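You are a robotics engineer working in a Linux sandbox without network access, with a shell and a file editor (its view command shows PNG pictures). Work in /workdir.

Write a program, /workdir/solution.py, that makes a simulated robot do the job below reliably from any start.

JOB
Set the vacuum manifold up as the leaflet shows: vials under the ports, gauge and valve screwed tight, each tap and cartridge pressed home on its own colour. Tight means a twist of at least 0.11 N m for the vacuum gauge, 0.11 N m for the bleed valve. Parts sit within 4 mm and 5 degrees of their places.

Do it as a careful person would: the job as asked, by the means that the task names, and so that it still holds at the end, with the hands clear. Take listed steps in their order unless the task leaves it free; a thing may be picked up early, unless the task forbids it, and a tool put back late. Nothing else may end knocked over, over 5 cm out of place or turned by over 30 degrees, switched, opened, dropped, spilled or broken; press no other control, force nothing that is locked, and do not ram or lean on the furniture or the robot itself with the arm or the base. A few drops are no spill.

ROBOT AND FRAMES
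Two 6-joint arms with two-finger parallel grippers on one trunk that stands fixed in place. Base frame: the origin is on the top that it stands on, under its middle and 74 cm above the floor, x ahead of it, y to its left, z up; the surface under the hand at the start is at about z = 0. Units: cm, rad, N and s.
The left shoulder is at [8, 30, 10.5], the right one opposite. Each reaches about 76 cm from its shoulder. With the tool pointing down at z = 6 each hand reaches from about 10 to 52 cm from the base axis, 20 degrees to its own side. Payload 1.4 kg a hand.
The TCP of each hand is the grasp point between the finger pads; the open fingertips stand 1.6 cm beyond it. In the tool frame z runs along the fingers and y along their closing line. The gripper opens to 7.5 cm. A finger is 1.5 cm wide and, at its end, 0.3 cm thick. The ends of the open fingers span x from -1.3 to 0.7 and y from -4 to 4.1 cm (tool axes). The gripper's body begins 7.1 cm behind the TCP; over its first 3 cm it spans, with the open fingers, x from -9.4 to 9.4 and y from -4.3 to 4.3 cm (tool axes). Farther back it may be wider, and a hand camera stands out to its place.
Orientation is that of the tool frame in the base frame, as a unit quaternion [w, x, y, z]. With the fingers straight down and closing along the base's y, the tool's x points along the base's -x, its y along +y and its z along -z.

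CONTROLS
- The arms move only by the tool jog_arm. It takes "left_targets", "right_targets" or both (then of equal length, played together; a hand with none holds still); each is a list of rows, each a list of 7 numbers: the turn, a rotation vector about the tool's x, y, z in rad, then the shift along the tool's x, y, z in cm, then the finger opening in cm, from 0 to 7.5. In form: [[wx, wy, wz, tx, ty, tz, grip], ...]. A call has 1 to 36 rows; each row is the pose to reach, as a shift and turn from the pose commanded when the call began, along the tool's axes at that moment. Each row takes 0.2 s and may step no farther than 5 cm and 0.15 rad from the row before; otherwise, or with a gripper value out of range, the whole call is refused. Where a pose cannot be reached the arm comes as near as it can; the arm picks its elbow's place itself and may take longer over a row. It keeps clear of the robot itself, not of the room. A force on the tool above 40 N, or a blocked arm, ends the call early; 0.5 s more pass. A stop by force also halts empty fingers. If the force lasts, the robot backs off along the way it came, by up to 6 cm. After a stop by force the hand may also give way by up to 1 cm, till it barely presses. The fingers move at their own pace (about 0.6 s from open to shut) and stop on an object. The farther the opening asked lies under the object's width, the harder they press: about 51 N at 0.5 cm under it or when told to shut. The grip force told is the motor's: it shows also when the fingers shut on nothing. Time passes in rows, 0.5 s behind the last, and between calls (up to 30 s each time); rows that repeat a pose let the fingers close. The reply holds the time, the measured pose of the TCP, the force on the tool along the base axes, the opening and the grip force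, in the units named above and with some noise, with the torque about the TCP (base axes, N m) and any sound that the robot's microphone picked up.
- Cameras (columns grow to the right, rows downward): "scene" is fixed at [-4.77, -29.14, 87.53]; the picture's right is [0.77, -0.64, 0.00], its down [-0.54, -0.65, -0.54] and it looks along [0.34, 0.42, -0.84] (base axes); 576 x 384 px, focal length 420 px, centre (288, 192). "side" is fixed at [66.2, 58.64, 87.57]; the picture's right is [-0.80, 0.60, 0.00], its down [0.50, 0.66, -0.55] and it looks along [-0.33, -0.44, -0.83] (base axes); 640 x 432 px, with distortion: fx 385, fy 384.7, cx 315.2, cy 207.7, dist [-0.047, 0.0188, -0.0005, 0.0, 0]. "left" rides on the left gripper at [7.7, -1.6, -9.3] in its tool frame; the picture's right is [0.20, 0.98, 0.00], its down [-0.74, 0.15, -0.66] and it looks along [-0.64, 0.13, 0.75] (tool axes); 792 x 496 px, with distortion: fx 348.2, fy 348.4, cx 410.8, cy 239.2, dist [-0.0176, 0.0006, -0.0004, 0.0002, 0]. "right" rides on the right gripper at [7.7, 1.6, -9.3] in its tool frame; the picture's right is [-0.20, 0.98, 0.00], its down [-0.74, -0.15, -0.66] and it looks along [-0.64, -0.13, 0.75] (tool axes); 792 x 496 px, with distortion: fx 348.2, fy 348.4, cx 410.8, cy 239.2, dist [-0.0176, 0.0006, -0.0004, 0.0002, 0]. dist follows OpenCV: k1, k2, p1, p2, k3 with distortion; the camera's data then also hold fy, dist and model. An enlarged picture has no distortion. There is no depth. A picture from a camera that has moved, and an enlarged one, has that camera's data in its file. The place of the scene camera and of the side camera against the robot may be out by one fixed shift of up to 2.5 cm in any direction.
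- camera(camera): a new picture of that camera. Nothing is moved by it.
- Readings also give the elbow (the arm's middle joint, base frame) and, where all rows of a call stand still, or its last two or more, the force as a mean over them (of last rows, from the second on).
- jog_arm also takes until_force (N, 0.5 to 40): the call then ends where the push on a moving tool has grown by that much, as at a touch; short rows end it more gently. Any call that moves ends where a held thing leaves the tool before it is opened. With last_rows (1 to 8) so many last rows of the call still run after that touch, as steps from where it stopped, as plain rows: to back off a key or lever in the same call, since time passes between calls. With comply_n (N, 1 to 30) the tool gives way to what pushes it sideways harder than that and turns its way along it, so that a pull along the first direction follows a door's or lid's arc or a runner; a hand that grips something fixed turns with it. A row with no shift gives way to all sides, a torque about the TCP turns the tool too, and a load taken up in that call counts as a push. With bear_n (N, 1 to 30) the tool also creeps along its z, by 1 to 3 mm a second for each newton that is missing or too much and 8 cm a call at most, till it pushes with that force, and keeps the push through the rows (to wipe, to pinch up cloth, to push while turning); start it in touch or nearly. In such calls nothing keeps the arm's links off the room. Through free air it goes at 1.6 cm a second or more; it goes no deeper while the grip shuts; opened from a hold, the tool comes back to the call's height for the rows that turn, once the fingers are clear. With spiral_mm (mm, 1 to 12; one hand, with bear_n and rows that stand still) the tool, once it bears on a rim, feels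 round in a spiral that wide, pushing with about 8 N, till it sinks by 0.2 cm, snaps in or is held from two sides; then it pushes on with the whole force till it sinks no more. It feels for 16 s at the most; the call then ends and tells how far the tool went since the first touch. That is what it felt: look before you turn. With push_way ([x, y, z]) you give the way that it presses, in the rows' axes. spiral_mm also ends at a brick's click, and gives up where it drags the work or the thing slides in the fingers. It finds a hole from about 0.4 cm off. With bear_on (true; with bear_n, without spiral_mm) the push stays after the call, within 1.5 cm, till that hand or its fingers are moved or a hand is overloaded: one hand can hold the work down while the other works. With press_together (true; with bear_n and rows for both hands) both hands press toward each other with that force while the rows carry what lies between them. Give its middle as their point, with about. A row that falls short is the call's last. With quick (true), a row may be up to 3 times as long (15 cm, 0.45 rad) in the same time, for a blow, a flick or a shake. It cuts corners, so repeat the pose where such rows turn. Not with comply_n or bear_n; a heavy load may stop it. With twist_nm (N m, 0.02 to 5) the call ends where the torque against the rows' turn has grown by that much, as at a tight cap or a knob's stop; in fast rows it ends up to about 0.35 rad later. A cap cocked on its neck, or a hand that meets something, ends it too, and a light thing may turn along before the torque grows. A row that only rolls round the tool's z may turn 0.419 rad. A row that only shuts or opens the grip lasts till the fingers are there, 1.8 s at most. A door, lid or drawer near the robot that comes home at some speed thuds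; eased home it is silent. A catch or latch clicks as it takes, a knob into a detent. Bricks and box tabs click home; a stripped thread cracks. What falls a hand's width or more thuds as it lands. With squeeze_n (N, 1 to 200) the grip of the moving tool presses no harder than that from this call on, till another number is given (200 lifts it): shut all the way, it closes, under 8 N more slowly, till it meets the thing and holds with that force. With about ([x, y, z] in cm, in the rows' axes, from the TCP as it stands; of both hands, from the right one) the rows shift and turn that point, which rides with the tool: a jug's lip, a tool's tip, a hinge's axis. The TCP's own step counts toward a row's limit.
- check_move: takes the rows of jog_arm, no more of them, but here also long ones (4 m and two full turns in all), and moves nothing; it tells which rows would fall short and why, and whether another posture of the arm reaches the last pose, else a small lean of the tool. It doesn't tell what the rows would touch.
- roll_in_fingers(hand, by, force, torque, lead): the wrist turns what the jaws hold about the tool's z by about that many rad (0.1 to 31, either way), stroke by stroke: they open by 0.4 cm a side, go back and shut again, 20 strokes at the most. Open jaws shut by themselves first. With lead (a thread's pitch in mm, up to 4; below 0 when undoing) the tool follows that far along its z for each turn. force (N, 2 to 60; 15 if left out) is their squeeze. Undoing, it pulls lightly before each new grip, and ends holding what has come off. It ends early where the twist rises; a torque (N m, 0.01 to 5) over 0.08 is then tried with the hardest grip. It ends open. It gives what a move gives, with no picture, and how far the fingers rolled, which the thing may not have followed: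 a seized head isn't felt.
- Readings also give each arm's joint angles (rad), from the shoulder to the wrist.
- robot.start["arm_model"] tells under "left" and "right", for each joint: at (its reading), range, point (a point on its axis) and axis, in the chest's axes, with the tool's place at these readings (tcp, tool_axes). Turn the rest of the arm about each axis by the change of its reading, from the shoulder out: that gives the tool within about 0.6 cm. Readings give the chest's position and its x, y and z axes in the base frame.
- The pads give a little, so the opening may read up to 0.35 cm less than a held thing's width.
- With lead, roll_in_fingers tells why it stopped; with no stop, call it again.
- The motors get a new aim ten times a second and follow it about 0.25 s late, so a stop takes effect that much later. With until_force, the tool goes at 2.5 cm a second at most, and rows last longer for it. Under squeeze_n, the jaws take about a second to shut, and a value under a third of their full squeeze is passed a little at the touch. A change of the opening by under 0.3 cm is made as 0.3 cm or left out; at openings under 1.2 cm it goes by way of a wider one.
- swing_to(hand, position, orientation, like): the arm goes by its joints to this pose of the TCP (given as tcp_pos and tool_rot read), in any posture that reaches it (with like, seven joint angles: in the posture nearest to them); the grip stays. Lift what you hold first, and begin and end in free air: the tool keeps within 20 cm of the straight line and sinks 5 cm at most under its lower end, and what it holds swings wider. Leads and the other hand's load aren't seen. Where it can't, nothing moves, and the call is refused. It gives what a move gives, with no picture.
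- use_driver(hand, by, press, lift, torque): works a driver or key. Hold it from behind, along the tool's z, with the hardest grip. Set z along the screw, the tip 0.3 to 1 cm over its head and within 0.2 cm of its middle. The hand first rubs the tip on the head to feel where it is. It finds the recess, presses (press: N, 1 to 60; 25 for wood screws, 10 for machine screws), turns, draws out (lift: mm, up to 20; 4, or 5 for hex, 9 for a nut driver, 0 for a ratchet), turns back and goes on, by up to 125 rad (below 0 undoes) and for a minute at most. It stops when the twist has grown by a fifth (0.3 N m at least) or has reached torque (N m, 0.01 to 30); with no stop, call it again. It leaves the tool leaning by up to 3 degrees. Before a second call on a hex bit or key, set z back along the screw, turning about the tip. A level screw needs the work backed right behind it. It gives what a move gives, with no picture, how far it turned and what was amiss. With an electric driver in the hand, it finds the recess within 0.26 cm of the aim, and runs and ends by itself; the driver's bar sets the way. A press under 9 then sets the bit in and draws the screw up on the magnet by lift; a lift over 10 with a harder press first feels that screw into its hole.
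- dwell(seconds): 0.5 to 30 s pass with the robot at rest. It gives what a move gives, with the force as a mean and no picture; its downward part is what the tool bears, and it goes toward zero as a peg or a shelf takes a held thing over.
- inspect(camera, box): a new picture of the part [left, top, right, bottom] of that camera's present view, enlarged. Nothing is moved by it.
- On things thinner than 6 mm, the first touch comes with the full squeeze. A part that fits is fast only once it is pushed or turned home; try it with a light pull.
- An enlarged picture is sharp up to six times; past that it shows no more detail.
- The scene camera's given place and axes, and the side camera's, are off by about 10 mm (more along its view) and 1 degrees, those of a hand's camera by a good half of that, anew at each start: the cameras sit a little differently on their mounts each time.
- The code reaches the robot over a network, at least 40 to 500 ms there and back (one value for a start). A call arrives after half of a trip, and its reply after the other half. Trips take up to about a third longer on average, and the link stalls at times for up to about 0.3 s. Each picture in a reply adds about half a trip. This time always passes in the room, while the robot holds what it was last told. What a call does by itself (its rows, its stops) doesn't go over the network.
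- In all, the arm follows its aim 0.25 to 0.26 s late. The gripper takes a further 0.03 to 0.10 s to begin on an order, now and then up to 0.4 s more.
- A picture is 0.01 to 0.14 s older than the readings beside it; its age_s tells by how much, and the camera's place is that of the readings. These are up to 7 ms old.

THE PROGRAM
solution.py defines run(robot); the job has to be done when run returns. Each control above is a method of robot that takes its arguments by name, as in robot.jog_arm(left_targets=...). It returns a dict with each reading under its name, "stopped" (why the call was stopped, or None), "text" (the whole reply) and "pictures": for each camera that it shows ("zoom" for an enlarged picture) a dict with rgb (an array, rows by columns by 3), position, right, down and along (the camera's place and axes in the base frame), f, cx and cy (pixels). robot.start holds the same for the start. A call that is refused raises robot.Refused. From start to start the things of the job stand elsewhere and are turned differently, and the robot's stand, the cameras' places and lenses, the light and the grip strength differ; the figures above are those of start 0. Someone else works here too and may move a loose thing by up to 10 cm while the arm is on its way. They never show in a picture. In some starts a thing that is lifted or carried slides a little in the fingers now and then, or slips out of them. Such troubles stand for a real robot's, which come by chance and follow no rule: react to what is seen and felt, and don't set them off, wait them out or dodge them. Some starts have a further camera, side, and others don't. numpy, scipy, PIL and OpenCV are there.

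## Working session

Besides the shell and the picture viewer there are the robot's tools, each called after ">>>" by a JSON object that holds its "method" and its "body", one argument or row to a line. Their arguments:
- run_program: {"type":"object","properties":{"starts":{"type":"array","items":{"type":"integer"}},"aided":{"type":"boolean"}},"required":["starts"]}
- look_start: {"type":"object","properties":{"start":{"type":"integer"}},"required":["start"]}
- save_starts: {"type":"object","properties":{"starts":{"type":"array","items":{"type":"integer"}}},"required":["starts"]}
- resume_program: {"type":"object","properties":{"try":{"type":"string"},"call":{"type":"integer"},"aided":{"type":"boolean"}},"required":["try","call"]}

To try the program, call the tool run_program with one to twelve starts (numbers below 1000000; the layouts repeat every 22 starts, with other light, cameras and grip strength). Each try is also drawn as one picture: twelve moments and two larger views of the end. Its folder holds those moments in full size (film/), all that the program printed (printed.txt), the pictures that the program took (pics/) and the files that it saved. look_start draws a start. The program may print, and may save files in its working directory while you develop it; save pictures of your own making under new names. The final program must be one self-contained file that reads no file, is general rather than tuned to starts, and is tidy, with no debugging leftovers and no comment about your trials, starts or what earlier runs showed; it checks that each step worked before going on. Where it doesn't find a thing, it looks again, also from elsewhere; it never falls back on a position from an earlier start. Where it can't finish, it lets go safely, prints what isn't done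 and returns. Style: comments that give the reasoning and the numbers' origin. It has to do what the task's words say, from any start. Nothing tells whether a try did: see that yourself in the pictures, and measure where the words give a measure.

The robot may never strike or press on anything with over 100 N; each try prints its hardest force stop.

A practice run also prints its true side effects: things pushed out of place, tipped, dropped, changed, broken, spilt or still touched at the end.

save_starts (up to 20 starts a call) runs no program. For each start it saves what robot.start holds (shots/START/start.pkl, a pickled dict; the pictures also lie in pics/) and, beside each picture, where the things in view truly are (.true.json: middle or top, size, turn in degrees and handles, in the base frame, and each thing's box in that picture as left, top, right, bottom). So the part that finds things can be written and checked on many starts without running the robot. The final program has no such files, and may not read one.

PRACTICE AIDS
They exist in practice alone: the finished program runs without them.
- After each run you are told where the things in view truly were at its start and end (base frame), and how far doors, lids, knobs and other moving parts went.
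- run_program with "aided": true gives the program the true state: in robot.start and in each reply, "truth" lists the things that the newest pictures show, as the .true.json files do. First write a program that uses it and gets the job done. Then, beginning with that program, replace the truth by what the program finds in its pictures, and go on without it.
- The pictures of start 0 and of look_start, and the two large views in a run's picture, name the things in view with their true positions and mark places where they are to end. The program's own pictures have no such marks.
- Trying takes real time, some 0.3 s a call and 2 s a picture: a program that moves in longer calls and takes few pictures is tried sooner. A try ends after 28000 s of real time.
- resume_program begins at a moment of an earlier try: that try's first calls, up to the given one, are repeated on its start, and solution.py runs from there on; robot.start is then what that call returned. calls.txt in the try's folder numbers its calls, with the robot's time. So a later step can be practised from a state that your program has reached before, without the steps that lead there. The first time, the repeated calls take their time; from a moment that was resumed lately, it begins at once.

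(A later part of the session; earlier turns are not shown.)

```bash
cd /workdir/src; cat m_job.py l_fit.py
```

```text
from l_fit import *  #dev
from harness import save, STATE  #dev
import traceback  #dev


# ======================================================================================
# Pressing home and screwing tight
# ======================================================================================

HOME = 0.15                 # cm. A tap or a cartridge that has not snapped in stands more than this too high.
TWIST = 0.16                # N m as read at rest: half as much again as the job asks for
# The jaws slip before a thread can strip. They bear a twist of about 0.7 x squeeze x radius.
FIRST_SQUEEZE = {"gauge": 13, "valve": 20}


class Fastener(Fitter):
    def press(self, arm):
        """Push the load home. It is let go in any case, as lifting it could lift the cover."""
        part = arm.load
        try:
            for force in (16, 22, 28):
                arm.bear(force, 12)
                log("   press", force, self.from_seat(arm), arm.pressed[arm.side + "_wrist_force"], said(arm, arm.pressed))  #dev
                self.check_load(arm)
                sight = self.measure(arm, part)
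                if sight.height < HOME or sight.aside > 0.35:
                    break
        finally:
            self.let_go(arm)

    def arc(self, arm, tool, axis, angles, opening):
        """Postures in which the tool has turned by these angles round an upright axis, and which of them are free."""
        tools = shift(axis) @ turn(EZ, angles) @ shift(-axis) @ tool
        Q, reach = arm.model.solve(tools, 2)
        free = (reach > 0.07) & (arm.model.solve(shift(0, 0, 1) @ tools, 1)[1] > 0.04)
        if free.any():
            free[free] = self.world.room(arm, Q[free], opening, 0.5, [*self.fittings, *self.arms.values()])[0] > 0.3
        return Q, free & (np.abs(np.diff(Q, axis=0, prepend=Q[:1])).max(1) < 0.4)

    def start_thread(self, arm):
        """Turn the load as far as the grip that brought it lets it be turned, so that it stands safely."""
        foot = apply(arm.tool, inv(arm.load.grip)[:3, 3])
        Q, free = self.arc(arm, shift(0, 0, -0.8) @ arm.tool, foot, -0.1 * np.arange(30), arm.opening)
        Q = Q[:np.argmin(np.r_[free, False])]
        try:
            if len(Q):
                arm.follow(Q, False)
            log("   turned", len(Q) * 0.1, self.from_seat(arm), arm.force)  #dev
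            arm.push(0, PAD, 2)
        finally:
            self.let_go(arm)

    def best_stroke(self, part):
        """How far the part can be turned clockwise in one go, and the arm and the grip at the start of that."""
        grips, angles, strokes = GRIPS[part.kind], -0.13 * np.arange(75), []
        M = shift(part.pose[:3, 3])
        for arm, k in itertools.product(self.arms.values(), np.flatnonzero((grips.slants < 1) & (grips.costs < 0.25))):
            free = self.arc(arm, M @ grips.poses[k], M[:3, 3], angles, grips.widths[k] + 1.8)[1]
            for first in np.flatnonzero(free & ~np.r_[False, free[:-1]]):
                count = np.argmin(np.r_[free[first:], False])
                spare = max(count - 24, 0) // 2
                angle, grip = 0.13 * (count - 2 * spare - 1), turn(EZ, angles[first + spare]) @ grips.poses[k]
                tried = sum(side == arm.side and norm(to_twist(inv(M @ grip) @ tool)[:3]) < 0.3 for side, tool in part.failed)
                strokes.append((np.log(angle + 0.01) - 1.2 * grips.slants[k] - grips.costs[k] - tried, angle, arm, grip))
        if not strokes or max(s[1] for s in strokes) < 0.3:
            raise NoWay(f"there is no room to turn the {part.name}")
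        return max(strokes, key=lambda s: s[0])[1:]

    def screw(self, part):
        """Turn a fitting that stands in its boss, stroke by stroke, till the jaws slip on it at the twist wanted.
        The torque that is read holds the joints' friction, so a first stroke with open jaws tells how much that is."""
        angle, arm, grip = self.best_stroke(part)
        log("   strokes", arm.side, round(angle, 2), np.degrees(angle_between(grip[:3, 2], -EZ)).round())  #dev
        part.width, squeeze = 2 * HOLDS[part.kind][0], FIRST_SQUEEZE[part.kind]
        opening, angles = part.width + 1.8, np.linspace(0, -angle, int(angle / 0.12) + 3)
        tools = shift(part.pose[:3, 3]) @ turn(EZ, [0, -angle / 2, -angle]) @ grip
        part.failed.append((arm.side, tools[0]))
        self.reach(arm, shift(0, 0, 2.5) @ tools[0], opening)
        self.watch(arm, part, tools)
        sight, friction = self.measure(arm, part), None
        try:
            for n in range(int(30 / angle) + 6):        # the thread takes about 17 rad
                if not sight.anchored:
                    raise Displaced("the manifold is not where it was seen")
                if not sight.found or sight.aside > 0.35 or sight.tilt > 0.2:
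                    part.pose = None
                    raise Trouble(f"the {part.name} does not stand in its boss")
                axis = np.r_[self.places[part].pose[:2, 3], part.pose[2, 3]]
                tool = shift(axis) @ grip
                if n:
                    arm.follow(self.arc(arm, tool, axis, angles[::-1], opening)[0])
                    arm.settle(tool, PAD, 0.15, 3)
                    arm.set_grip(0, squeeze)
                    if not is_between_jaws(arm, part):
                        raise Trouble(f"the jaws have not shut on the {part.name}")
                else:
                    arm.move(tool, 0.45)
                twists = []
                # Aiming 0.6 cm too low presses the thread in with about 3 N.
                for piece in np.array_split(self.arc(arm, shift(0, 0, -0.6 * (n > 0)) @ tool, axis, angles, opening)[0], 3):
                    arm.follow(piece, False)
                    twists.append(arm.torque[2])
                if not n:
                    friction = np.array(twists)
                    log("   friction", friction)  #dev
                    continue
                twist = np.median(twists - friction)
                log("   stroke", n, "squeeze", squeeze, "open", arm.opening, "twist", twists - friction, "force", arm.force, said(arm))  #dev
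                arm.push(0, PAD, 2)
                arm.set_grip(opening)
                before, sight = sight, self.measure(arm, part)
                if sight.height < 0.1 and twist > TWIST:
                    part.failed.pop()
                    return
                if before.height < 0.06 and twist > 0.3 * TWIST:        # it is down, and the jaws slip too early
                    squeeze = min(1.25 * squeeze, 45)
            raise Trouble(f"the {part.name} does not get tight")
        finally:
            arm.set_grip(opening)
            if part.pose is not None:
                self.draw_off(arm, part)


# ======================================================================================
# The job
# ======================================================================================

class Job(Fastener):
    def putting(self, arm, part):
        place = self.places[part]
        mouth = apply(place.pose, EZ * place.depth)

        def poor_view(tools, Q):
            # The hand's own camera has to look down on the place.
            return 2.5 * np.clip((0.45 - unit(apply(tools, arm.model.mount[:3, 3]) - mouth)[:, 2]) / 0.3, 0, 1)

        return Options(self.world, arm, part, place.pose, False, place.lift, extra=poor_view)

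    def put_costs(self, part):
        holder, part.holder = part.holder, None
        costs = {arm: self.putting(arm, part).cost + GRIPS[part.kind].costs for arm in self.arms.values()}
        part.holder = holder
        return costs

    def plan(self, part, puts=None):
        """The cost, the arm to take the part with, and what each grip will cost later on.
        With a grip that does not suit its place, the part is put down on the way and taken anew."""
        puts, plans = puts or self.put_costs(part), []
        regrip = min(min(cost.min() for cost in puts.values()), 20) + 4.5
        for arm in self.arms.values():
            later = np.minimum(puts[arm], regrip + GRIPS[part.kind].costs)
            plans.append((self.best_grip(arm, part, later).cost, arm, later))
        return min(plans, key=lambda plan: plan[0])

    def plan_aside(self, part):
        """As plan, for a part that is only to be put elsewhere."""
        return self.plan(part, {arm: GRIPS[part.kind].costs for arm in self.arms.values()})

    def rests_on_bench(self, arm, part, count):
        """Poses in which the part could rest on a free spot of the bench, the roomiest spots more often."""
        P = self.bench_points()
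        solids = self.world.fixed + self.world.solids([part]) + [box(*(span(h + 3) for h in TANK_HALF), (0, 10)).moved(self.tank.pose)]
        room = np.min([s.gap(P) - 3 * (s.centre[2] + s.extent[2] > 5) for s in solids], 0)
        far = norm(P[:, :2] - [8, 30 * SIDES[arm.side]], axis=1)
        size = 12.5 if part.kind not in KINDS else 5.5 if part.kind in ("cartridge", "vial") else 3.5
        weight = (np.clip(room - size + 1, 0, 5) + 1e-6) * (far > 14) * (far < 55)
        P = RANDOM.choice(P, count, p=weight / weight.sum())
        M = shift(P * [1, 1, 0]) @ turn(EZ, RANDOM.uniform(-PI, PI, count))
        if part.kind not in KINDS:
            return M
        kind = KINDS[part.kind]
        # Its usual way to rest comes first; a grip may not allow that one.
        slope, height = kind.rests[np.arange(count) * len(kind.rests) // count].T
        return M @ shift(np.outer(height, EZ)) @ turn(EY, PI / 2 - slope) @ shift(0, 0, -kind.middle)

    def stage(self, arm):
        """Put the load down where one of the hands can take it in a better grip."""
        part, found = arm.load, []
        puts = self.put_costs(part)
        if all(np.isinf(cost).all() for cost in puts.values()):
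            puts = {each: GRIPS[part.kind].costs for each in puts}
        for M in self.rests_on_bench(arm, part, 600):
            down = Options(self.world, arm, part, M, False, 3)
            if np.isfinite(down.cost[0]):
                again = min((Options(self.world, each, part, M, True, 4, np.isfinite(cost)).cost + cost).min() for each, cost in puts.items())
                found.append((down.cost[0] + min(again, 30) + 0.02 * norm(M[:3, 3] - arm.tool[:3, 3]), down.tool[0], M))
                if sum(f[0] < 30 for f in found) >= 8 or len(found) > 60:
                    break
        if not found:
            raise NoWay(f"no spot to put the {part.name} down")
        cost, tool, M = min(found, key=lambda f: f[0])
        log("stage", part.name, len(found), "cost", round(cost, 1), middle_of(part, M))  #dev
        self.put_down(arm, tool, M)

    def fit_in(self, arm, tool):
        part = arm.load
        part.failed.append((arm.side, tool))
        part.misses += 1
        tool = self.set_in(arm, tool)
        if part.kind in BOSSES:
            return self.start_thread(arm)
        if part.kind in ("tap", "cartridge"):
            self.press(arm)
        else:
            arm.move(shift(0, 0, -0.4) @ tool, 0.45, False)
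            log("   down", self.from_seat(arm), "force", arm.force)  #dev
            arm.push(0, PAD, 2)
            self.let_go(arm)
        self.accept(arm, part)

    def accept(self, arm, part):
        """Look whether a part that was let go sits in its place."""
        sight = self.measure(arm, part)
        if not sight.found:
            self.watch(arm, part, [arm.tool])
            sight = self.measure(arm, part)
        # A vial's height is hard to see; one that has caught on the rack's middle plate stands 0.8 cm too high.
        too_high = sight.height > {"vial": 0.55, "rack": 0.35, "cover": 0.3}.get(part.kind, HOME)
        if not sight.found and part.kind != "vial":
            part.pose = None
        if part.pose is None or too_high or sight.aside > 0.4 or sight.tilt > (0.12 if part.kind in KINDS else 0.04):
            raise Trouble(f"the {part.name} does not sit in its place")
        log("SET", part.name, sight.found)  #dev
        self.built.append(part)

    def has_entered(self, part):
        """Whether a part that is to be fastened stands in its hole. It may be fast, so it must not be lifted."""
        if part.pose is None or part.kind not in ("tap", "cartridge", *BOSSES):
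            return False
        sight = Sight(inv(self.places[part].pose) @ part.pose)
        return sight.aside < 0.35 and sight.height < self.places[part].depth + 0.15 and sight.tilt < 0.2

    def fasten(self, part):
        if part.kind in BOSSES:
            self.screw(part)
            log("SET", part.name)  #dev
            return self.built.append(part)
        costs = GRIPS[part.kind].costs
        arm = min(self.arms.values(), key=lambda arm: self.best_grip(arm, part, costs, 1).cost)
        self.grasp(arm, part, costs, 1)
        self.watch(arm, part, [arm.tool])
        self.press(arm)
        self.accept(arm, part)

    def seek(self, part):
        """Look for a part round where it was last, on the manifold too, and then on the whole bench."""
        bench, last = self.bench_points(), getattr(part, "last_seen", None)
        lid = apply(self.tank.pose, lattice([-10, -5, 0], [10, 5, 0], 2.5).reshape(-1, 3))
        lid[:, 2] = TANK_TOP + 2 if self.cover in self.built else TANK_FLOOR + RACK_TOP + 0.8
        everywhere = np.vstack([bench, lid])
        areas = [] if last is None else [everywhere[norm(everywhere[:, :2] - last[:2], axis=1) < 14]]
        for P in areas + [bench]:
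            self.pictures = []
            if P is bench:
                for side in SIDES:
                    self.look_over(P, side, 5)
            else:
                self.look_at(P, 3)
            self.search([part], P, 3)
            if part.pose is not None:
                return
        raise Trouble(f"the {part.name} was not found")

    def seek_manifold(self):
        top = self.cover if self.cover in self.built else self.tank
        before, self.pictures = top.pose, []
        P = before[:3, 3] + lattice([-15, -15, 4], [15, 15, 4], 3).reshape(-1, 3)
        self.look_at(P, 3, distance=(32, 48), but=self.built)
        try:
            self.search([top], P, 3, before[2, 3])
        finally:
            now, top.pose = top.pose, before
        if now is None:
            raise Trouble("the manifold was not found")
        # Its ends look alike, but nobody has turned it round.
        self.move_manifold(now @ turn(EZ, PI * (np.cos(yaw_of(now) - yaw_of(before)) < 0)) @ inv(before))

    def loose(self):
        return [t for t in (self.rack, self.cover, *self.parts) if t not in self.built and t.pose is not None]

    def hemmed_in(self):
        """A part that lies so near the tank that the cover would keep the hands from it."""
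        near = [t for t in self.loose() if t.kind in KINDS and min(s.gap(middle_of(t)) for s in self.tank.solids) < 10]
        before, self.cover.pose = self.cover.pose, self.places[self.cover].pose
        costs = [self.plan_aside(t)[0] for t in near]
        self.cover.pose = before
        return [t for t, cost in zip(near, costs) if cost > 5 and self.plan_aside(t)[0] < cost - 1.5]

    def advance(self, parts):
        """Do the next thing toward setting these parts in."""
        for arm in self.arms.values():
            if arm.load is not None:
                options = self.putting(arm, arm.load) if arm.load in parts and arm.load.misses < 2 else None
                return self.fit_in(arm, options.tool[0]) if options and np.isfinite(options.cost[0]) else self.stage(arm)
        for part in filter(self.has_entered, parts):
            return self.fasten(part)
        for part in self.hemmed_in() if self.cover in parts else ():
            log("HEMMED", part.name)  #dev
            return self.take(self.plan_aside(part)[1], part, GRIPS[part.kind].costs)
        plans = []
        for part in parts:
            if part.pose is not None and not any(plan[0] < 5 for plan in plans):
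                plans.append((*self.plan(part), part))
        if all(np.isinf(plan[0]) for plan in plans):
            for part in parts:
                if part.pose is None:
                    return self.seek(part)
            # What is left lies too close to other things: clear the nearest of these away.
            middle = middle_of(parts[0])
            near = sorted((min(s.gap(middle) for s in t.solids), n, t) for n, t in enumerate(self.loose()) if t is not parts[0])
            plans = [(cost + gap, arm, later, t) for gap, _, t in near[:3] if gap < 9 for cost, arm, later in [self.plan_aside(t)]]
        cost, arm, later, part = min(plans, key=lambda plan: plan[0], default=(np.inf,) * 4)
        if np.isinf(cost):
            name, parts[0].pose = parts[0].name, None       # a new look may show that it lies otherwise
            raise NoWay(f"no grip on the {name}")
        log("PLAN", part.name, round(cost, 1))  #dev
        self.take(arm, part, later)

    def recover(self, trouble):
        for arm in self.arms.values():
            if arm.adrift:
                arm.set_grip(arm.grip)      # for a reading of the jaws at rest
                arm.anchor()
            part = arm.load
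            if part is not None and not is_between_jaws(arm, part):
                part.pose = arm.tool @ inv(part.grip)
                part.holder = arm.load = part.pose = None
                arm.set_grip(min(part.width + 1.5, 7.5))
        if isinstance(trouble, Displaced):
            self.seek_manifold()

    def build(self):
        for step in ([self.rack], self.vials, [self.cover], self.fittings, self.taps, self.cartridges):
            trouble = None
            for _ in range(10 + 5 * len(step)):
                parts = [p for p in step if p not in self.built]
                parts = [p for p in parts if self.places[p].base in self.built]  #dev
                if not parts:
                    break
                try:
                    save(self, f"s{STATE['calls']}")  #dev
                    if trouble:
                        self.recover(trouble)
                    trouble = None
                    self.advance(parts)
                except (Trouble, self.eyes.robot.Refused) as error:
                    log("TROUBLE", error)  #dev
                    trouble = error
            if trouble:  #dev
                self.recover(None)  #dev
from k_hands import *  #dev


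# ======================================================================================
# Setting a part into its place, watched by both hands' cameras
# ======================================================================================

class Displaced(Trouble):
    """The manifold has to be found anew."""


class Place:
    """Where a part belongs: on base, at seat in that thing's frame. marks: the things that show where the seat is.
    Heights above the seat: at depth its foot meets the mouth, under inside it has found the hole, at lift it is free."""

    def __init__(self, base, seat, inside, depth, lift, marks):
        self.base, self.seat, self.marks = base, seat, marks
        self.inside, self.depth, self.lift = inside, depth, lift

    @property
    def pose(self):
        return self.base.pose @ self.seat


class Sight:
    """A part's pose in its seat's frame. found, anchored: whether the part, and what it belongs on, were seen."""

    def __init__(self, offset, found=True, anchored=True):
        self.found, self.anchored = found, anchored
        self.aside, self.height, self.tilt = norm(offset[:2, 3]), offset[2, 3], angle_between(offset[:3, 2], EZ)


class Fitter(Hands):
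    def __init__(self, robot):
        super().__init__(robot)
        self.built = [self.tank]
        self.make_places()

    def make_places(self):
        tank, rack, cover = self.tank, self.rack, self.cover
        self.places = {rack: Place(tank, shift(0, 0, TANK_FLOOR), 8.6, TANK_TOP - TANK_FLOOR, 10.4, [tank]),
                       cover: Place(tank, shift(0, 0, TANK_TOP - COVER_UNDER), 1.1, COVER_UNDER, 3.5, [tank, rack])}
        for vial, tap, cartridge, port in zip(self.vials, self.taps, self.cartridges, PORTS):
            self.places[vial] = Place(rack, shift(*port, VIAL_SEAT), 3.5, RACK_TOP - VIAL_SEAT, 9.5, [rack])
            self.places[tap] = Place(cover, flat(*port, -PI / 2, PORT_TOP - 0.78), 0.45, 0.78, 2.2, [cover])
            self.places[cartridge] = Place(tap, shift(0, 0, 3.58 - 0.75), 0.45, 0.75, 2.2, [cover, tap])
        for fitting in self.fittings:
            self.places[fitting] = Place(cover, shift(*BOSSES[fitting.kind], BOSS_TOP - SCREWED_IN), 0.52, 0.56, 2.1, [cover])

    def move_manifold(self, move):
        for thing in self.built:
            thing.pose = move @ thing.pose

    def watch(self, arm, part, tools):
        """Bring the other hand to where its camera shows the part's place, while this one goes through these poses."""
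        place = self.places[part]
        if part.kind in KINDS:
            P = apply(place.pose, EZ * place.depth) + np.r_[np.outer([0.25, 0.8, 1.5, 2.2], EZ), circle(0, 0, 0.1, 1.2, 4)[:, :3]]
        else:
            P = apply(self.tank.pose, rectangle(span(11.5), span(6), TANK_TOP + 0.3, 4, 2)[:, :3])
        arm.planned = list(arm.model.solve(np.array(tools))[0])
        own = unit(arm.model.camera(arm.planned[0])[:3, 3] - P.mean(0)) * [1, 1, 0]

        def merit(sides):
            # This hand's camera cannot tell how far along its view a thing lies; the watcher has to, from the side.
            across = np.abs(np.cross(sides, own)[:, 2]) / max(norm(own), 0.3)
            lowest = 0.2 if part.kind in KINDS else 0.45        # only from above does a plate show how it is turned
            return (0.35 + across) * (1 - 0.4 * sides[:, 2] ** 2) * np.clip((sides[:, 2] - lowest) / 0.1 + 1, 0, 1)

        try:
            self.post(self.other(arm), P, arm.solids(arm.planned[0]) + self.world.fixed + self.world.opaque([part]), merit)
        finally:
            arm.planned = []

    def measure(self, arm, part, loose=1.0):
        """Picture the part and its place from both hands. Returns the part's pose in the frame of its seat.

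        Three twists are unknown: of the part in the jaws, of the manifold, and of the watcher's camera against this
        hand's. Each fit of one thing to one picture narrows them down, as in a Kalman filter."""
        place, held = self.places[part], part.holder is arm
        seat = place.pose
        M = arm.tool @ inv(part.grip) if held else part.pose
        x, P = np.zeros(18), np.zeros((18, 18))
        P[:6, :6] = covariance_in(np.eye(4), part.grip, IN_JAWS * loose) if held else spread(3, [0.1, 0.1, 0.3])
        P[6:12, 6:12], P[12:, 12:] = spread([0.4, 0.4, 1], [0.25, 0.25, 0.15]) * loose, spread(0.4, 0.25)
        mouth = apply(seat, EZ * place.depth)
        found = set()
        scores = []  #dev
        for camera in (arm, self.other(arm)):
            if part.kind in KINDS:
                view = np.array([mouth, middle_of(part, M), apply(M, EZ * 0)])
                picture = self.close_up(camera, view, 2.5 if camera is arm else 3.5)
            else:
                picture = self.eyes.take(camera, mouth, 13) if camera is not arm else self.eyes.take(arm)
            if held and camera is arm:
                M = arm.model.tool(picture.q) @ inv(part.grip)
            for thing in [part, *place.marks] if camera is arm else [*place.marks, part]:
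                start = M if thing is part else thing.pose
                J, to_thing = np.zeros((6, 18)), adjoint(inv(start) @ seat)
                J[:, :6] = np.eye(6) * (thing is part)
                J[:, 6:12], J[:, 12:] = to_thing * (thing is not part), to_thing * (camera is not arm)
                expected = start @ from_twist(J @ x)
                # One picture is not to be believed beyond the shapes' own errors: 1 % in depth, 0.015 cm across.
                aim = middle_of(part, M) if thing is part else mouth
                ray = aim - picture.pose[:3, 3]
                noise = spread(0.7 if thing.kind in KINDS else 0.15, [0.015, 0.015, 0.008 * norm(ray)])
                S = J @ P @ J.T + covariance_in(start, frame(ray, [0.3, 0.5, 0.1], aim), noise)
                in_front = part.shape.placed(M @ from_twist(x[:6])) if held and thing is not part and part.kind != "vial" else []
                before, picture.robot = picture.robot, picture.robot + in_front
                result = self.sought(thing, expected, picture, S, 1.5 * (thing is place.marks[0]))
                picture.robot = before
                change = to_twist(inv(expected) @ result.pose)
                surprise = change @ np.linalg.solve(S, change)
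                scores.append((round(float(result.score), 2), int(result.seen), int(surprise)))  #dev
                # The farther a fit lies from what was expected, the better it has to be.
                if result.score > 0.3 + min(surprise / 80, 0.2) and result.seen > 12:
                    found.add(thing)
                    gain = P @ J.T @ np.linalg.inv(S)
                    x = x + gain @ change
                    P = P - gain @ (S - np.linalg.inv(np.linalg.inv(S) + result.info)) @ gain.T
        self.move_manifold(seat @ from_twist(x[6:12]) @ inv(seat))
        if held:
            part.grip = trued(inv(from_twist(x[:6])) @ part.grip)
        else:
            part.pose = M @ from_twist(x[:6])
        offset = inv(place.pose) @ M @ from_twist(x[:6])
        J = np.c_[adjoint(inv(seat) @ M), -np.eye(6), np.zeros((6, 6))]  #dev
        J = (adjoint(inv(shift(offset[:3, 3]))) @ J)[3:]  #dev
        doubt = np.sqrt(np.diag(J @ P @ J.T))  #dev
        log("   measure", scores, "grip", tw(x[:6]), "base", tw(x[6:12]), "cam", tw(x[12:]), "\n        offset", offset[:3, 3], "tilt", np.degrees(offset[:2, 2]).round(1), "yaw", round(np.degrees(yaw_of(offset)), 1), "doubt", doubt)  #dev
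        return Sight(offset, part in found, bool(found - {part}))

    def aim_for(self, arm, tool):
        """The tool pose that puts the load on its seat. A round part keeps the turn that it has at the pose tool."""
        part = arm.load
        seat = self.places[part].pose
        if part.kind in KINDS:
            seat = seat @ turn(EZ, yaw_of(inv(seat) @ tool @ inv(part.grip)))
        return seat @ part.grip

    def from_seat(self, arm):
        """Where the load's foot is in the frame of its seat, by the joints' readings."""
        return (inv(self.places[arm.load].pose) @ arm.tool @ inv(arm.load.grip))[:3, 3]

    def line_up(self, arm, tool):
        """Carry the load to just over its place. Returns the tool's pose at the seat, and the rise to the hover."""
        part, place = arm.load, self.places[arm.load]
        self.reach(arm, shift(0, 0, place.lift) @ tool)
        self.check_load(arm)
        hover = shift(0, 0, min(place.lift, place.depth + 1.4))
        self.watch(arm, part, [hover @ tool, tool])
        if part.kind == "vial":     # it has to be right before it sinks under the tank's rim
            self.look_at_load(arm)
        for _ in range(3):
            tool = self.aim_for(arm, tool)
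            if norm(arm.miss(hover @ tool, inv(part.grip)[:3, 3])) > 0.4:
                arm.move(hover @ tool, 0.6)
            sight = self.measure(arm, part)
            self.check_load(arm)
            if not sight.anchored:
                raise Displaced("the manifold is not where it was seen")
            if sight.aside < 0.5 and sight.tilt < 0.06 and sight.height > place.depth + 0.5:
                break
        return tool, hover

    def set_in(self, arm, tool):
        """Lower the load's foot into its hole. Returns the tool's pose at the seat.

        A descent ends about 0.12 cm off and the holes take a part from about 0.2 cm off, so now and then it lands
        on the rim. That does no harm: the cameras tell where it has landed, and it is lifted and lowered again."""
        part, place = arm.load, self.places[arm.load]
        tool, hover = self.line_up(arm, tool)
        drift = np.zeros(3)
        for k in range(8):
            tool, foot = self.aim_for(arm, tool), inv(part.grip)[:3, 3]
            # Should the cameras be wrong alike each time, later tries feel round the aim.
            aim = shift(0.2 * (k > 2) * np.array([np.cos(2.4 * k), np.sin(2.4 * k), 0]) - drift) @ tool
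            if k:
                arm.move(hover @ aim, 0.6, False)
            start = arm.settle(hover @ aim, foot, 0.08, 4, 0.15)
            arm.move(shift(0, 0, place.inside - 0.8) @ aim, 0.35, False)
            drift += 0.4 * (arm.miss(aim, foot) - start - drift) * [1, 1, 0]
            left = self.from_seat(arm)
            log("   peck", k, "start", start, "left", left, "force", arm.force)  #dev
            self.check_load(arm)
            if place.inside > 1 and left[2] < place.inside - 0.2:
                return tool
            sight = self.measure(arm, part, 0.5)
            if sight.height < place.inside and sight.aside < (0.2 if part.kind in KINDS else 0.4):
                return self.aim_for(arm, tool)
        arm.move(shift(0, 0, place.lift) @ tool, 0.6, False)
        raise Trouble(f"the {part.name} does not go in")
```

```bash
cd /workdir/src; cat k_hands.py f_arm.py
```

```text
from j_survey import *  #dev
from harness import trace, tw, said, truth  #dev


# ======================================================================================
# Taking things up and putting them down
# ======================================================================================

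def covariance_in(M, about, covariance):
    """A covariance of twists in the frame about, as one of twists in the frame M."""
    A = adjoint(inv(M) @ about)
    return A @ covariance @ A.T


def outer_points(thing, M):
    return apply(M, thing.balls[::len(thing.balls) // 30 + 1, :3])


def is_between_jaws(arm, thing):
    """The pads give by up to 0.35 cm."""
    return max(thing.width - 0.5, 0.1) < arm.opening < thing.width + 0.3


PAD = np.array([0, 0, 0.7])         # the middle of what the pads grip with
# How far a thing may sit in the jaws from where it was meant to (tool axes): the pads hold it best across.
IN_JAWS = spread([1.5, 4, 1.5], [0.2, 0.06, 0.2])
Grasp = collections.namedtuple("Grasp", "cost tool opening grip width")


class Hands(Scout):
    def close_up(self, arm, P, margin):
        middle = (P.min(0) + P.max(0)) / 2
        radius = norm(P - middle, axis=1).max() + margin
        return self.eyes.take(arm, middle, radius) if radius < 9 else self.eyes.take(arm)

    def sought(self, thing, M, picture, prior, far=0.0):
        """Fit a thing to one picture. If it is not where it is expected, try up to far cm round there."""
        screens = self.world.screens(picture, [thing])
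        reach = min(0.1 + 2.5 * point_doubt(thing.balls[:, :3], prior), 1)
        best = fit(thing.shape, M, [picture], prior, narrowing(reach, 0.1), lambda p: screens)
        if best.score < 0.5 and far:
            for guess in slide(thing.shape, M, picture, far, screens, 2):
                # The slide is across the picture; the prior tells how much of it is depth.
                ray = apply(inv(M), middle_of(thing, guess)) - apply(inv(M), picture.pose[:3, 3])
                move, stiff = (inv(M) @ guess)[:3, 3], np.linalg.inv(covariance_in(shift(middle_of(thing, M)) @ pose(M[:3, :3]), M, prior)[3:, 3:])
                guess = M @ shift(move - ray * (ray @ stiff @ move) / (ray @ stiff @ ray))
                result = fit(thing.shape, guess, [picture], prior, narrowing(reach, 0.1), lambda p: screens)
                best = result if result.score > best.score + 0.1 else best
        trace(f"{thing.name} {best.score:.2f} {best.seen}", picture, (thing, best.pose))  #dev
        return best

    def post(self, arm, P, solids, merit):
        """Bring a hand to where its camera shows the points P past the solids. merit(sides): what a side is worth."""
        middle = P.mean(0)
        Q, cameras = (np.concatenate([[now], new]) for now, new in zip((arm.q, arm.model.camera(arm.q)), self.eyes.lookouts(arm, middle)))
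        rays = cameras[:, :3, 3] - middle
        worth = merit(unit(rays)) * np.minimum(28 / norm(rays, axis=1), 1) ** 0.7 - 0.05 * np.abs(Q - arm.q).max(1)
        worth[0] *= 1.4         # staying saves a move
        k = np.flatnonzero(worth > 0)
        gap, low = self.world.room(arm, Q[k], arm.grip, 2, load=carried(arm))
        k = k[(gap >= np.where(k, 2, 1)) & (low > HEADROOM)]
        k = k[np.argsort(-worth[k] * RANDOM.uniform(0.5, 1, len(k)) * (1 + (k == 0)))[:120]]
        worth = worth[k] * self.eyes.shown(arm.side, cameras[k], P, arm.grip, [s for s in solids if s.gap(middle) < 45]).mean(1)
        for n in np.argsort(-worth)[:5]:
            if k[n] == 0 or self.go(arm, Q[k[n]], None):
                log("   post", arm.side, "stays" * int(k[n] == 0), len(Q), len(k), "worth", round(worth[n], 2), "far", round(norm(rays[k[n]])), "up", round(unit(rays[k[n]])[2], 2))  #dev
                return

    def hover(self, arm, thing, tool, opening):
        """Go to where the hand's camera shows a thing: just short of the grip, as the arm errs alike there."""
        backs = np.array([d * unit(EZ - share * tool[:3, 2]) for d in (9, 6.5, 4) for share in (0, 0.6, 2, 20)])
        Q, reach = arm.model.solve(shift(backs) @ tool)
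        gap, low = self.world.room(arm, Q, opening, 1, self.world.arms.values())
        P, screens = outer_points(thing, thing.pose), self.world.opaque([thing])
        shown = self.eyes.shown(arm.side, arm.model.camera(Q), P, opening, screens).mean(1)
        k = (shown + 0.04 * backs[:, 2] + 0.5 * gap - 9 * (reach < 0.03) - 9 * (gap < 0.05)).argmax()
        if shown[k] > 0.45:
            return self.reach(arm, shift(backs[k]) @ tool, opening)
        self.park(self.other(arm))
        self.post(arm, P, screens, lambda sides: sides[:, 2])

    def best_grip(self, arm, thing, costs, lift=4, extra=None):
        """The cheapest grip on a thing where it is. costs: what each of its grips will cost later on."""
        found = []
        for askew in (False, True):
            options = Options(self.world, arm, thing, thing.pose, True, lift, np.isfinite(costs), extra, askew)
            k = (options.cost + costs).argmin()
            found.append(Grasp(options.cost[k] + costs[k], options.tool[k], options.opening[k], options.grip[k],
                               GRIPS[thing.kind].widths[k]))
            stands = thing.kind not in KINDS or thing.pose[2, 2] > 0.8
            if options.cost[k] < 4.5 or stands:
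                break
        return min(found, key=lambda grasp: grasp.cost)

    def grasp(self, arm, thing, costs, lift):
        """Look at a thing closely and shut the jaws on it."""
        def chosen(extra=None):
            grasp = self.best_grip(arm, thing, costs, lift, extra)
            if np.isinf(grasp.cost):
                raise NoWay(f"no grip on the {thing.name}")
            thing.failed.append((arm.side, grasp.tool))
            return grasp

        grasp = chosen()
        self.hover(arm, thing, grasp.tool, grasp.opening)
        picture = self.close_up(arm, outer_points(thing, thing.pose), 2)
        prior = spread([3, 3, 8], [0.25, 0.25, 0.08]) if thing.kind in KINDS else spread([0.3, 0.3, 2], [0.3, 0.3, 0.08])
        result = self.sought(thing, thing.pose, picture, covariance_in(thing.pose, shift(middle_of(thing)), prior), 2)
        log("take", thing.name, arm.side, "slant", round(np.degrees(angle_between(grasp.grip[:3, 2], -EZ))), "width", grasp.width, "open", round(grasp.opening, 1), "askew", round(np.degrees(norm(to_twist(inv(thing.pose @ grasp.grip) @ grasp.tool)[:3]))), "score", round(result.score, 2), result.seen, "moved", middle_of(thing, result.pose) - middle_of(thing), "at", middle_of(thing))  #dev
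        if result.score < 0.38 or result.seen < 15:
            thing.pose = None
            raise Trouble(f"the {thing.name} is not where it was seen")
        thing.failed.pop()
        thing.pose = result.pose
        grasp = chosen(lambda tools, Q: 1.2 * np.abs(Q - arm.q).max(1))
        thing.width, arm.grip = grasp.width, grasp.opening
        self.close_on(arm, thing, grasp.tool, HOLDS[thing.kind][3])
        thing.holder, thing.grip, thing.misses, arm.load = arm, grasp.grip, 0, thing
        return grasp.tool

    def take(self, arm, thing, costs):
        arm.move(shift(0, 0, 3.5) @ self.grasp(arm, thing, costs, 4), 0.7, False)
        self.look_at_load(arm)
        thing.failed.pop()

    def close_on(self, arm, thing, tool, squeeze):
        """Lower the open jaws round a thing, to this tool pose, and shut them."""
        top = max(s.centre[2] + s.extent[2] for s in thing.solids) - tool[2, 3] + TIP + 0.5
        above, spare = shift(0, 0, np.clip(top, 1.5, 4)) @ tool, (arm.grip - thing.width) / 2
        for _ in range(3):
            glide(self.world, arm, above)
            arm.settle(above, PAD, min(0.4 * spare, 0.2), 4)
            arm.move(shift(0, 0, -0.05) @ tool, 0.45, False)
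            first = miss = arm.miss(tool, PAD)
            if miss[2] < 0.5:       # else a finger has landed on something
                miss = arm.settle(tool, PAD, 0.15, 3, 1.3, False)
            log("   close on", first, miss, "spare", round(spare, 2))  #dev
            if miss[2] < 0.2 and norm(miss) < 0.4:
                break
        else:
            arm.move(above, free=False)
            raise Trouble(f"the jaws do not get round the {thing.name}")
        arm.set_grip(0, squeeze)
        log("   opening", arm.opening, "want", thing.width)  #dev
        if not is_between_jaws(arm, thing):
            arm.set_grip(thing.width + 2 * spare)
            arm.move(above, free=False)
            raise Trouble(f"the jaws have not shut on the {thing.name} as they should")

    def check_load(self, arm):
        if not is_between_jaws(arm, arm.load):
            raise Trouble(f"the {arm.load.name} is not in the jaws as it should be")

    def look_at_load(self, arm):
        """See how the thing sits in the jaws."""
        thing = arm.load
        self.check_load(arm)
        M = arm.tool @ inv(thing.grip)
        picture = self.close_up(arm, outer_points(thing, M), 1.2)
        tool = arm.model.tool(picture.q)
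        result = self.sought(thing, tool @ inv(thing.grip), picture, covariance_in(np.eye(4), thing.grip, IN_JAWS), 1.5)
        log("   in hand", round(result.score, 2), result.seen, tw(to_twist(inv(tool) @ result.pose @ thing.grip)), "opening", arm.opening)  #dev
        if result.score > 0.35:
            thing.grip = inv(result.pose) @ tool

    def let_go(self, arm, M=None, spare=0.45):
        """Open the jaws and draw them up off the thing, which stays at M."""
        thing = arm.load
        thing.pose = arm.tool @ inv(thing.grip) if M is None else M
        arm.set_grip(thing.width + 2 * spare)
        thing.holder = arm.load = None
        self.draw_off(arm, thing)

    def draw_off(self, arm, thing):
        top = max(s.centre[2] + s.extent[2] for s in thing.solids) - arm.tool[2, 3] + TIP + 0.6
        # Straight up may be out of reach or blocked: then back along the fingers.
        best = []
        for share in (0, 0.7, 20):
            Q, reach = arm.model.solve(shift(np.outer(np.linspace(0.4, np.clip(top, 2, 5), 8), unit(EZ - share * arm.tool[:3, 2]))) @ arm.tool)
            gap = self.world.room(arm, Q, arm.grip, 0.5)[0]
            Q = Q[:np.argmax(np.r_[(reach < 0.01) | (gap < min(gap[0], 0.2) - 0.15), True])]
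            best = Q if len(Q) > len(best) else best
        if len(best):
            arm.follow(best, False)

    def put_down(self, arm, tool, M):
        """Lay or stand the load on the bench, at M."""
        thing = arm.load
        thing.failed.append((arm.side, tool))
        self.reach(arm, shift(0, 0, 2.5) @ tool)
        self.look_at_load(arm)
        # What has slid in the jaws is to touch the bench all the same.
        held = tool @ inv(thing.grip)
        lowest = foot_height(thing, held)
        arm.move(shift(0, 0, -lowest - 0.1) @ tool, 0.35, False)
        self.check_load(arm)
        self.let_go(arm, M)
        thing.failed.pop()


def foot_height(thing, M):
    """The height of the lowest point of a thing at M."""
    heights = []
    for s in thing.shape.placed(M):
        up = np.abs(s.M[2, :3])
        heights.append(s.centre[2] - (s.half[0] * norm(up[:2]) + s.half[2] * up[2] if s.is_round else up @ s.half))
    return min(heights)
from e_world import *  #dev


# ======================================================================================
# Moving a soft arm with friction to a fraction of a millimetre
# ======================================================================================

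# Measured on the arms, joint by joint.
STIFFNESS = np.array([80, 80, 80, 10, 10, 10.0])                        # N m for each rad that a joint lags
PLAY = np.array([0.0039, 0.001, 0.0004, 0.0012, 0.0015, 0.0021])        # rad by which a link trails its motor
# A motor trails its aim (rad) by its friction, by an offset, and by a sag that grows with the lever of the weight.
LAG = np.array([[0.006, 0, 0], [0.012, 0.016, -0.045], [0.017, 0.008, -0.015], [0.016, 0, 0], [0.015, 0, 0], [0.015, 0, 0]])
SCATTER = 0.0035        # rad. Joints stick and slip, so any move ends about this far off, and no smaller one can be made.


class Trouble(Exception):
    """A step did not go as planned. The job looks again and tries anew."""


class NoWay(Trouble):
    """A move that cannot be made. Nothing has moved."""


class Stopped(Trouble):
    """The robot has ended a move early."""


class Arm:
    """q: the joints' angles less their play. aim: the joints of the pose that was last commanded."""

    def __init__(self, robot, model):
        self.robot, self.model, self.side = robot, model, model.side
        self.lag, self.lag_doubt = LAG.copy(), np.tile(np.diag([0.002, 0.006, 0.02]) ** 2, (6, 1, 1))
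        self.way = np.zeros(6)
        self.q = self.read = self.aim = joints_of(self.side, robot.start[self.side + "_joint angles"])
        self.grip, self.adrift, self.load = 7.5, True, None
        self.planned = []                   # postures that the other arm is to keep clear of
        self.parked = np.array([1.25 * (self.side == "left"), -0.45, 1.4, 1.2, 0, 0])
        self.take(robot.start)

    def take(self, reply):
        read = joints_of(self.side, reply[self.side + "_joint angles"])
        pull = (self.aim - self.sag(read) - read) / self.lag[:, 0]
        moved = read - self.read
        self.way = np.where((np.abs(pull) > 0.6) & (np.abs(moved) > 2 * PLAY), np.sign(pull),
                            np.clip(self.way + moved / PLAY, -1, 1))
        self.read, self.q = read, read - PLAY * self.way
        self.opening = reply[self.side + "_opening"]
        self.force, self.torque = (np.array(reply[self.side + name]) for name in ("_wrist_force", "_torque"))
        self.reply = reply

    @property
    def tool(self):
        return self.model.tool(self.q)

    def lag_terms(self, q, way):
        return np.c_[way, np.ones(6), np.r_[0, self.model.weight(q), 0, 0]]

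    def sag(self, q):
        return (self.lag * self.lag_terms(q, np.zeros(6))).sum(1)

    def links(self, F, margins):
        out = []
        for k, radius in zip((1, 2, 3), LINK_RADIUS + np.array(margins)):
            out += [rod(F[k][:3, 3], F[k + 1][:3, 3], radius), cone(-radius, radius, radius).moved(F[k + 1])]
        return out

    def solids(self, q=None):
        """What of the arm hides things from a camera."""
        F = self.model.frames(self.q if q is None else q)
        hand = hand_solids(round(self.opening, 1)) + [box((0, 10.6), span(3.6), (-13, -9.7))]
        return self.links(F, [0, 0, 0]) + [s.moved(F[-1]) for s in hand]

    def berth(self, q):
        """What the other arm keeps out of. The robot itself refuses to bring a wrist within 5 cm of an upper arm."""
        F = self.model.frames(q)
        load = [] if self.load is None else self.load.shape.placed(F[-1] @ inv(self.load.grip))
        hand = box((-11.5, 13), span(8), (-17, TIP + 2)).moved(F[-1])
        return self.links(F, [5, 3, 2.5]) + [cone(-10, 8, 9).moved(F[0]), hand] + load

    def anchor(self, q=None):
        """Rows count from the commanded pose, which is not told after a stop. A swing sets it anew."""
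        q = np.clip(self.read + self.sag(self.read) if q is None else q, Q_LOW + 0.004, Q_HIGH - 0.004)
        M = forward(self.side, q)
        try:
            self.take(self.robot.swing_to(hand=self.side, position=M[:3, 3].tolist(), like=reading_of(self.side, q),
                                          orientation=np.roll(Rotation.from_matrix(M[:3, :3]).as_quat(), 1).tolist()))
        except self.robot.Refused:      # the stop has left the command at about the measured pose
            q = self.read
        self.aim, self.adrift = q, False

    def jog(self, rows, aim, **options):
        """Send rows that end at the joint angles aim. Where they are cut short, the commanded pose is not known."""
        rows = np.c_[rows, np.full(len(rows), self.grip)].tolist()
        reply, self.aim = self.robot.jog_arm(**{self.side + "_targets": rows}, **options), aim
        self.take(reply)
        short = re.search(r"short by ([\d.]+) cm and ([\d.]+) rad", reply["text"])
        self.adrift |= bool(short)
        if reply["stopped"] or short and (float(short[1]) > 0.3 or float(short[2]) > 0.04):
            self.aim, self.adrift = self.read, True
            raise Stopped(f"the {self.side} arm stopped: {reply['stopped'] or short[0]}")

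    def send(self, aims, **options):
        """Command these joint angles, one row each, with more rows between them where a step is too long."""
        aims = np.vstack([self.aim, np.clip(aims, Q_LOW + 0.004, Q_HIGH - 0.004)])
        while True:
            poses = forward(self.side, aims)
            steps = to_twist(inv(poses[:-1]) @ poses[1:])
            long = np.flatnonzero((norm(steps[:, :3], axis=1) > 0.135) | (norm(steps[:, 3:], axis=1) > 4.8))
            if not len(long):
                break
            aims = np.insert(aims, long + 1, (aims[long] + aims[long + 1]) / 2, 0)
        at = 0
        while at < len(aims) - 1:
            rows = to_twist(inv(poses[at]) @ poses[at:at + 37])
            fits = norm(np.diff(rows[:, :3], axis=0), axis=1) < 0.149      # far round, rotation vectors part faster
            rows = rows[1:1 + (len(fits) if fits.all() else fits.argmin())]
            at += len(rows)
            self.jog(rows, aims[at], **options)

    def follow(self, Q, free=True, **options):
        """Lead the joints through the angles Q, each by as much as it trails. free: nothing will be touched."""
        if self.adrift:
            self.anchor()
        lead = self.lag[:, 0] + PLAY
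        start = last = self.q
        way, aims = np.clip((self.aim - self.sag(start) - start) / lead, -1, 1), []
        for q in Q:
            way, last = np.clip(way + 2 * (q - last) / SCATTER, -1, 1), q
            aims.append(q + self.sag(q) + lead * way)
        self.send(aims, **options)
        if free and not self.adrift:        # a Kalman filter for each joint learns its lag from where it has come to rest
            travelled = np.abs(np.array(Q) - start).max(0)
            self.lag_doubt[:, 1, 1] += (0.002 + 0.01 * min(travelled.max(), 0.4)) ** 2
            for j, terms in enumerate(self.lag_terms(self.read, way)):
                miss = self.aim[j] - self.read[j] - self.lag[j] @ terms
                if abs(way[j]) == 1 and travelled[j] > SCATTER and abs(miss) < 0.04:
                    shared = self.lag_doubt[j] @ terms
                    gain = shared / (terms @ shared + SCATTER ** 2)
                    self.lag[j] += gain * miss
                    self.lag_doubt[j] -= np.outer(gain, shared)

    def line(self, M, step=0.5):
        """Joint angles along the straight line from the tool's pose to M."""
        move = to_twist(inv(self.tool) @ M)
        count = int(max(norm(move[3:]) / step, norm(move[:3]) / (0.08 * step))) + 1
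        Q, room = self.model.solve(self.tool @ from_twist(np.outer(np.arange(1, count + 1) / count, move)))
        if room[-1] < -0.03:
            raise NoWay(f"the {self.side} arm cannot reach there")
        return np.clip(Q, Q_LOW, Q_HIGH)

    def move(self, M, step=0.5, free=True):
        self.follow(self.line(M, step), free)

    def miss(self, M, point):
        """How far a point on the tool is from where it would be at the tool pose M."""
        return apply(self.tool, point) - apply(M, point)

    def settle(self, M, point, within, tries, height=0.3, free=True):
        """Bring a point on the tool to where it is at the tool pose M. height: how much that counts against sideways.
        Each joint that moves brings its scatter in, so only those are moved that do more good than that."""
        weights = np.array([4, 4, 4, 1, 1, height])
        for _ in range(tries):
            error = np.r_[to_twist(M @ inv(self.tool))[:3], -self.miss(M, point)] * weights
            if norm(error) < within:
                break
            J, steps = jacobian(self.side, self.q, point) * weights[:, None], []
            for used in np.array(list(itertools.product((0, 1), repeat=6)))[1:]:
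                step = np.linalg.solve((J * used).T @ (J * used) + np.eye(6), (J * used).T @ error)
                steps.append((norm(error - J @ step) ** 2 + norm(0.7 * SCATTER * J * used) ** 2, step))
            left, step = min(steps, key=lambda s: s[0])
            if left > norm(error) ** 2:
                break
            self.follow([np.clip(self.q + step, Q_LOW, Q_HIGH)] * 2, free)
        return self.miss(M, point)

    def wound_up(self, q, force, point):
        """The aim that presses with a force (N, base axes) at a point on the tool. Each joint is wound up
        by its own share of the torque, so no part of the push goes sideways."""
        wind = jacobian(self.side, q, point)[3:].T @ force / 100 / STIFFNESS
        return q + self.sag(q) + wind + np.clip(wind / 0.01, -1, 1) * self.lag[:, 0] / 2

    def push(self, force, point, rows=4):
        """Press straight down with a point of the tool that is in touch. With no force, this eases the arm."""
        if self.adrift:
            self.anchor()
        aim = self.wound_up(self.q, -force * EZ, point)
        self.send(np.vstack([self.aim + np.outer(np.arange(1, rows + 1) / rows, aim - self.aim), aim]))

    def bear(self, force, rows, **options):
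        """Let the robot press straight down with this force, and then ease the arm."""
        down = to_twist(inv(forward(self.side, self.q)) @ forward(self.side, self.model.solve(shift(-0.3 * EZ) @ self.tool)[0]))
        try:
            self.jog(np.zeros((rows, 6)), self.aim, bear_n=force, push_way=unit(down[3:]).tolist(), **options)
        except Stopped:
            pass
        self.pressed = self.reply  #dev
        self.anchor()

    def set_grip(self, opening, squeeze=None):
        self.grip = float(np.clip(opening, 0, 7.5))
        self.jog(np.zeros((2, 6)), self.aim, **({} if squeeze is None else {"squeeze_n": squeeze}))
```

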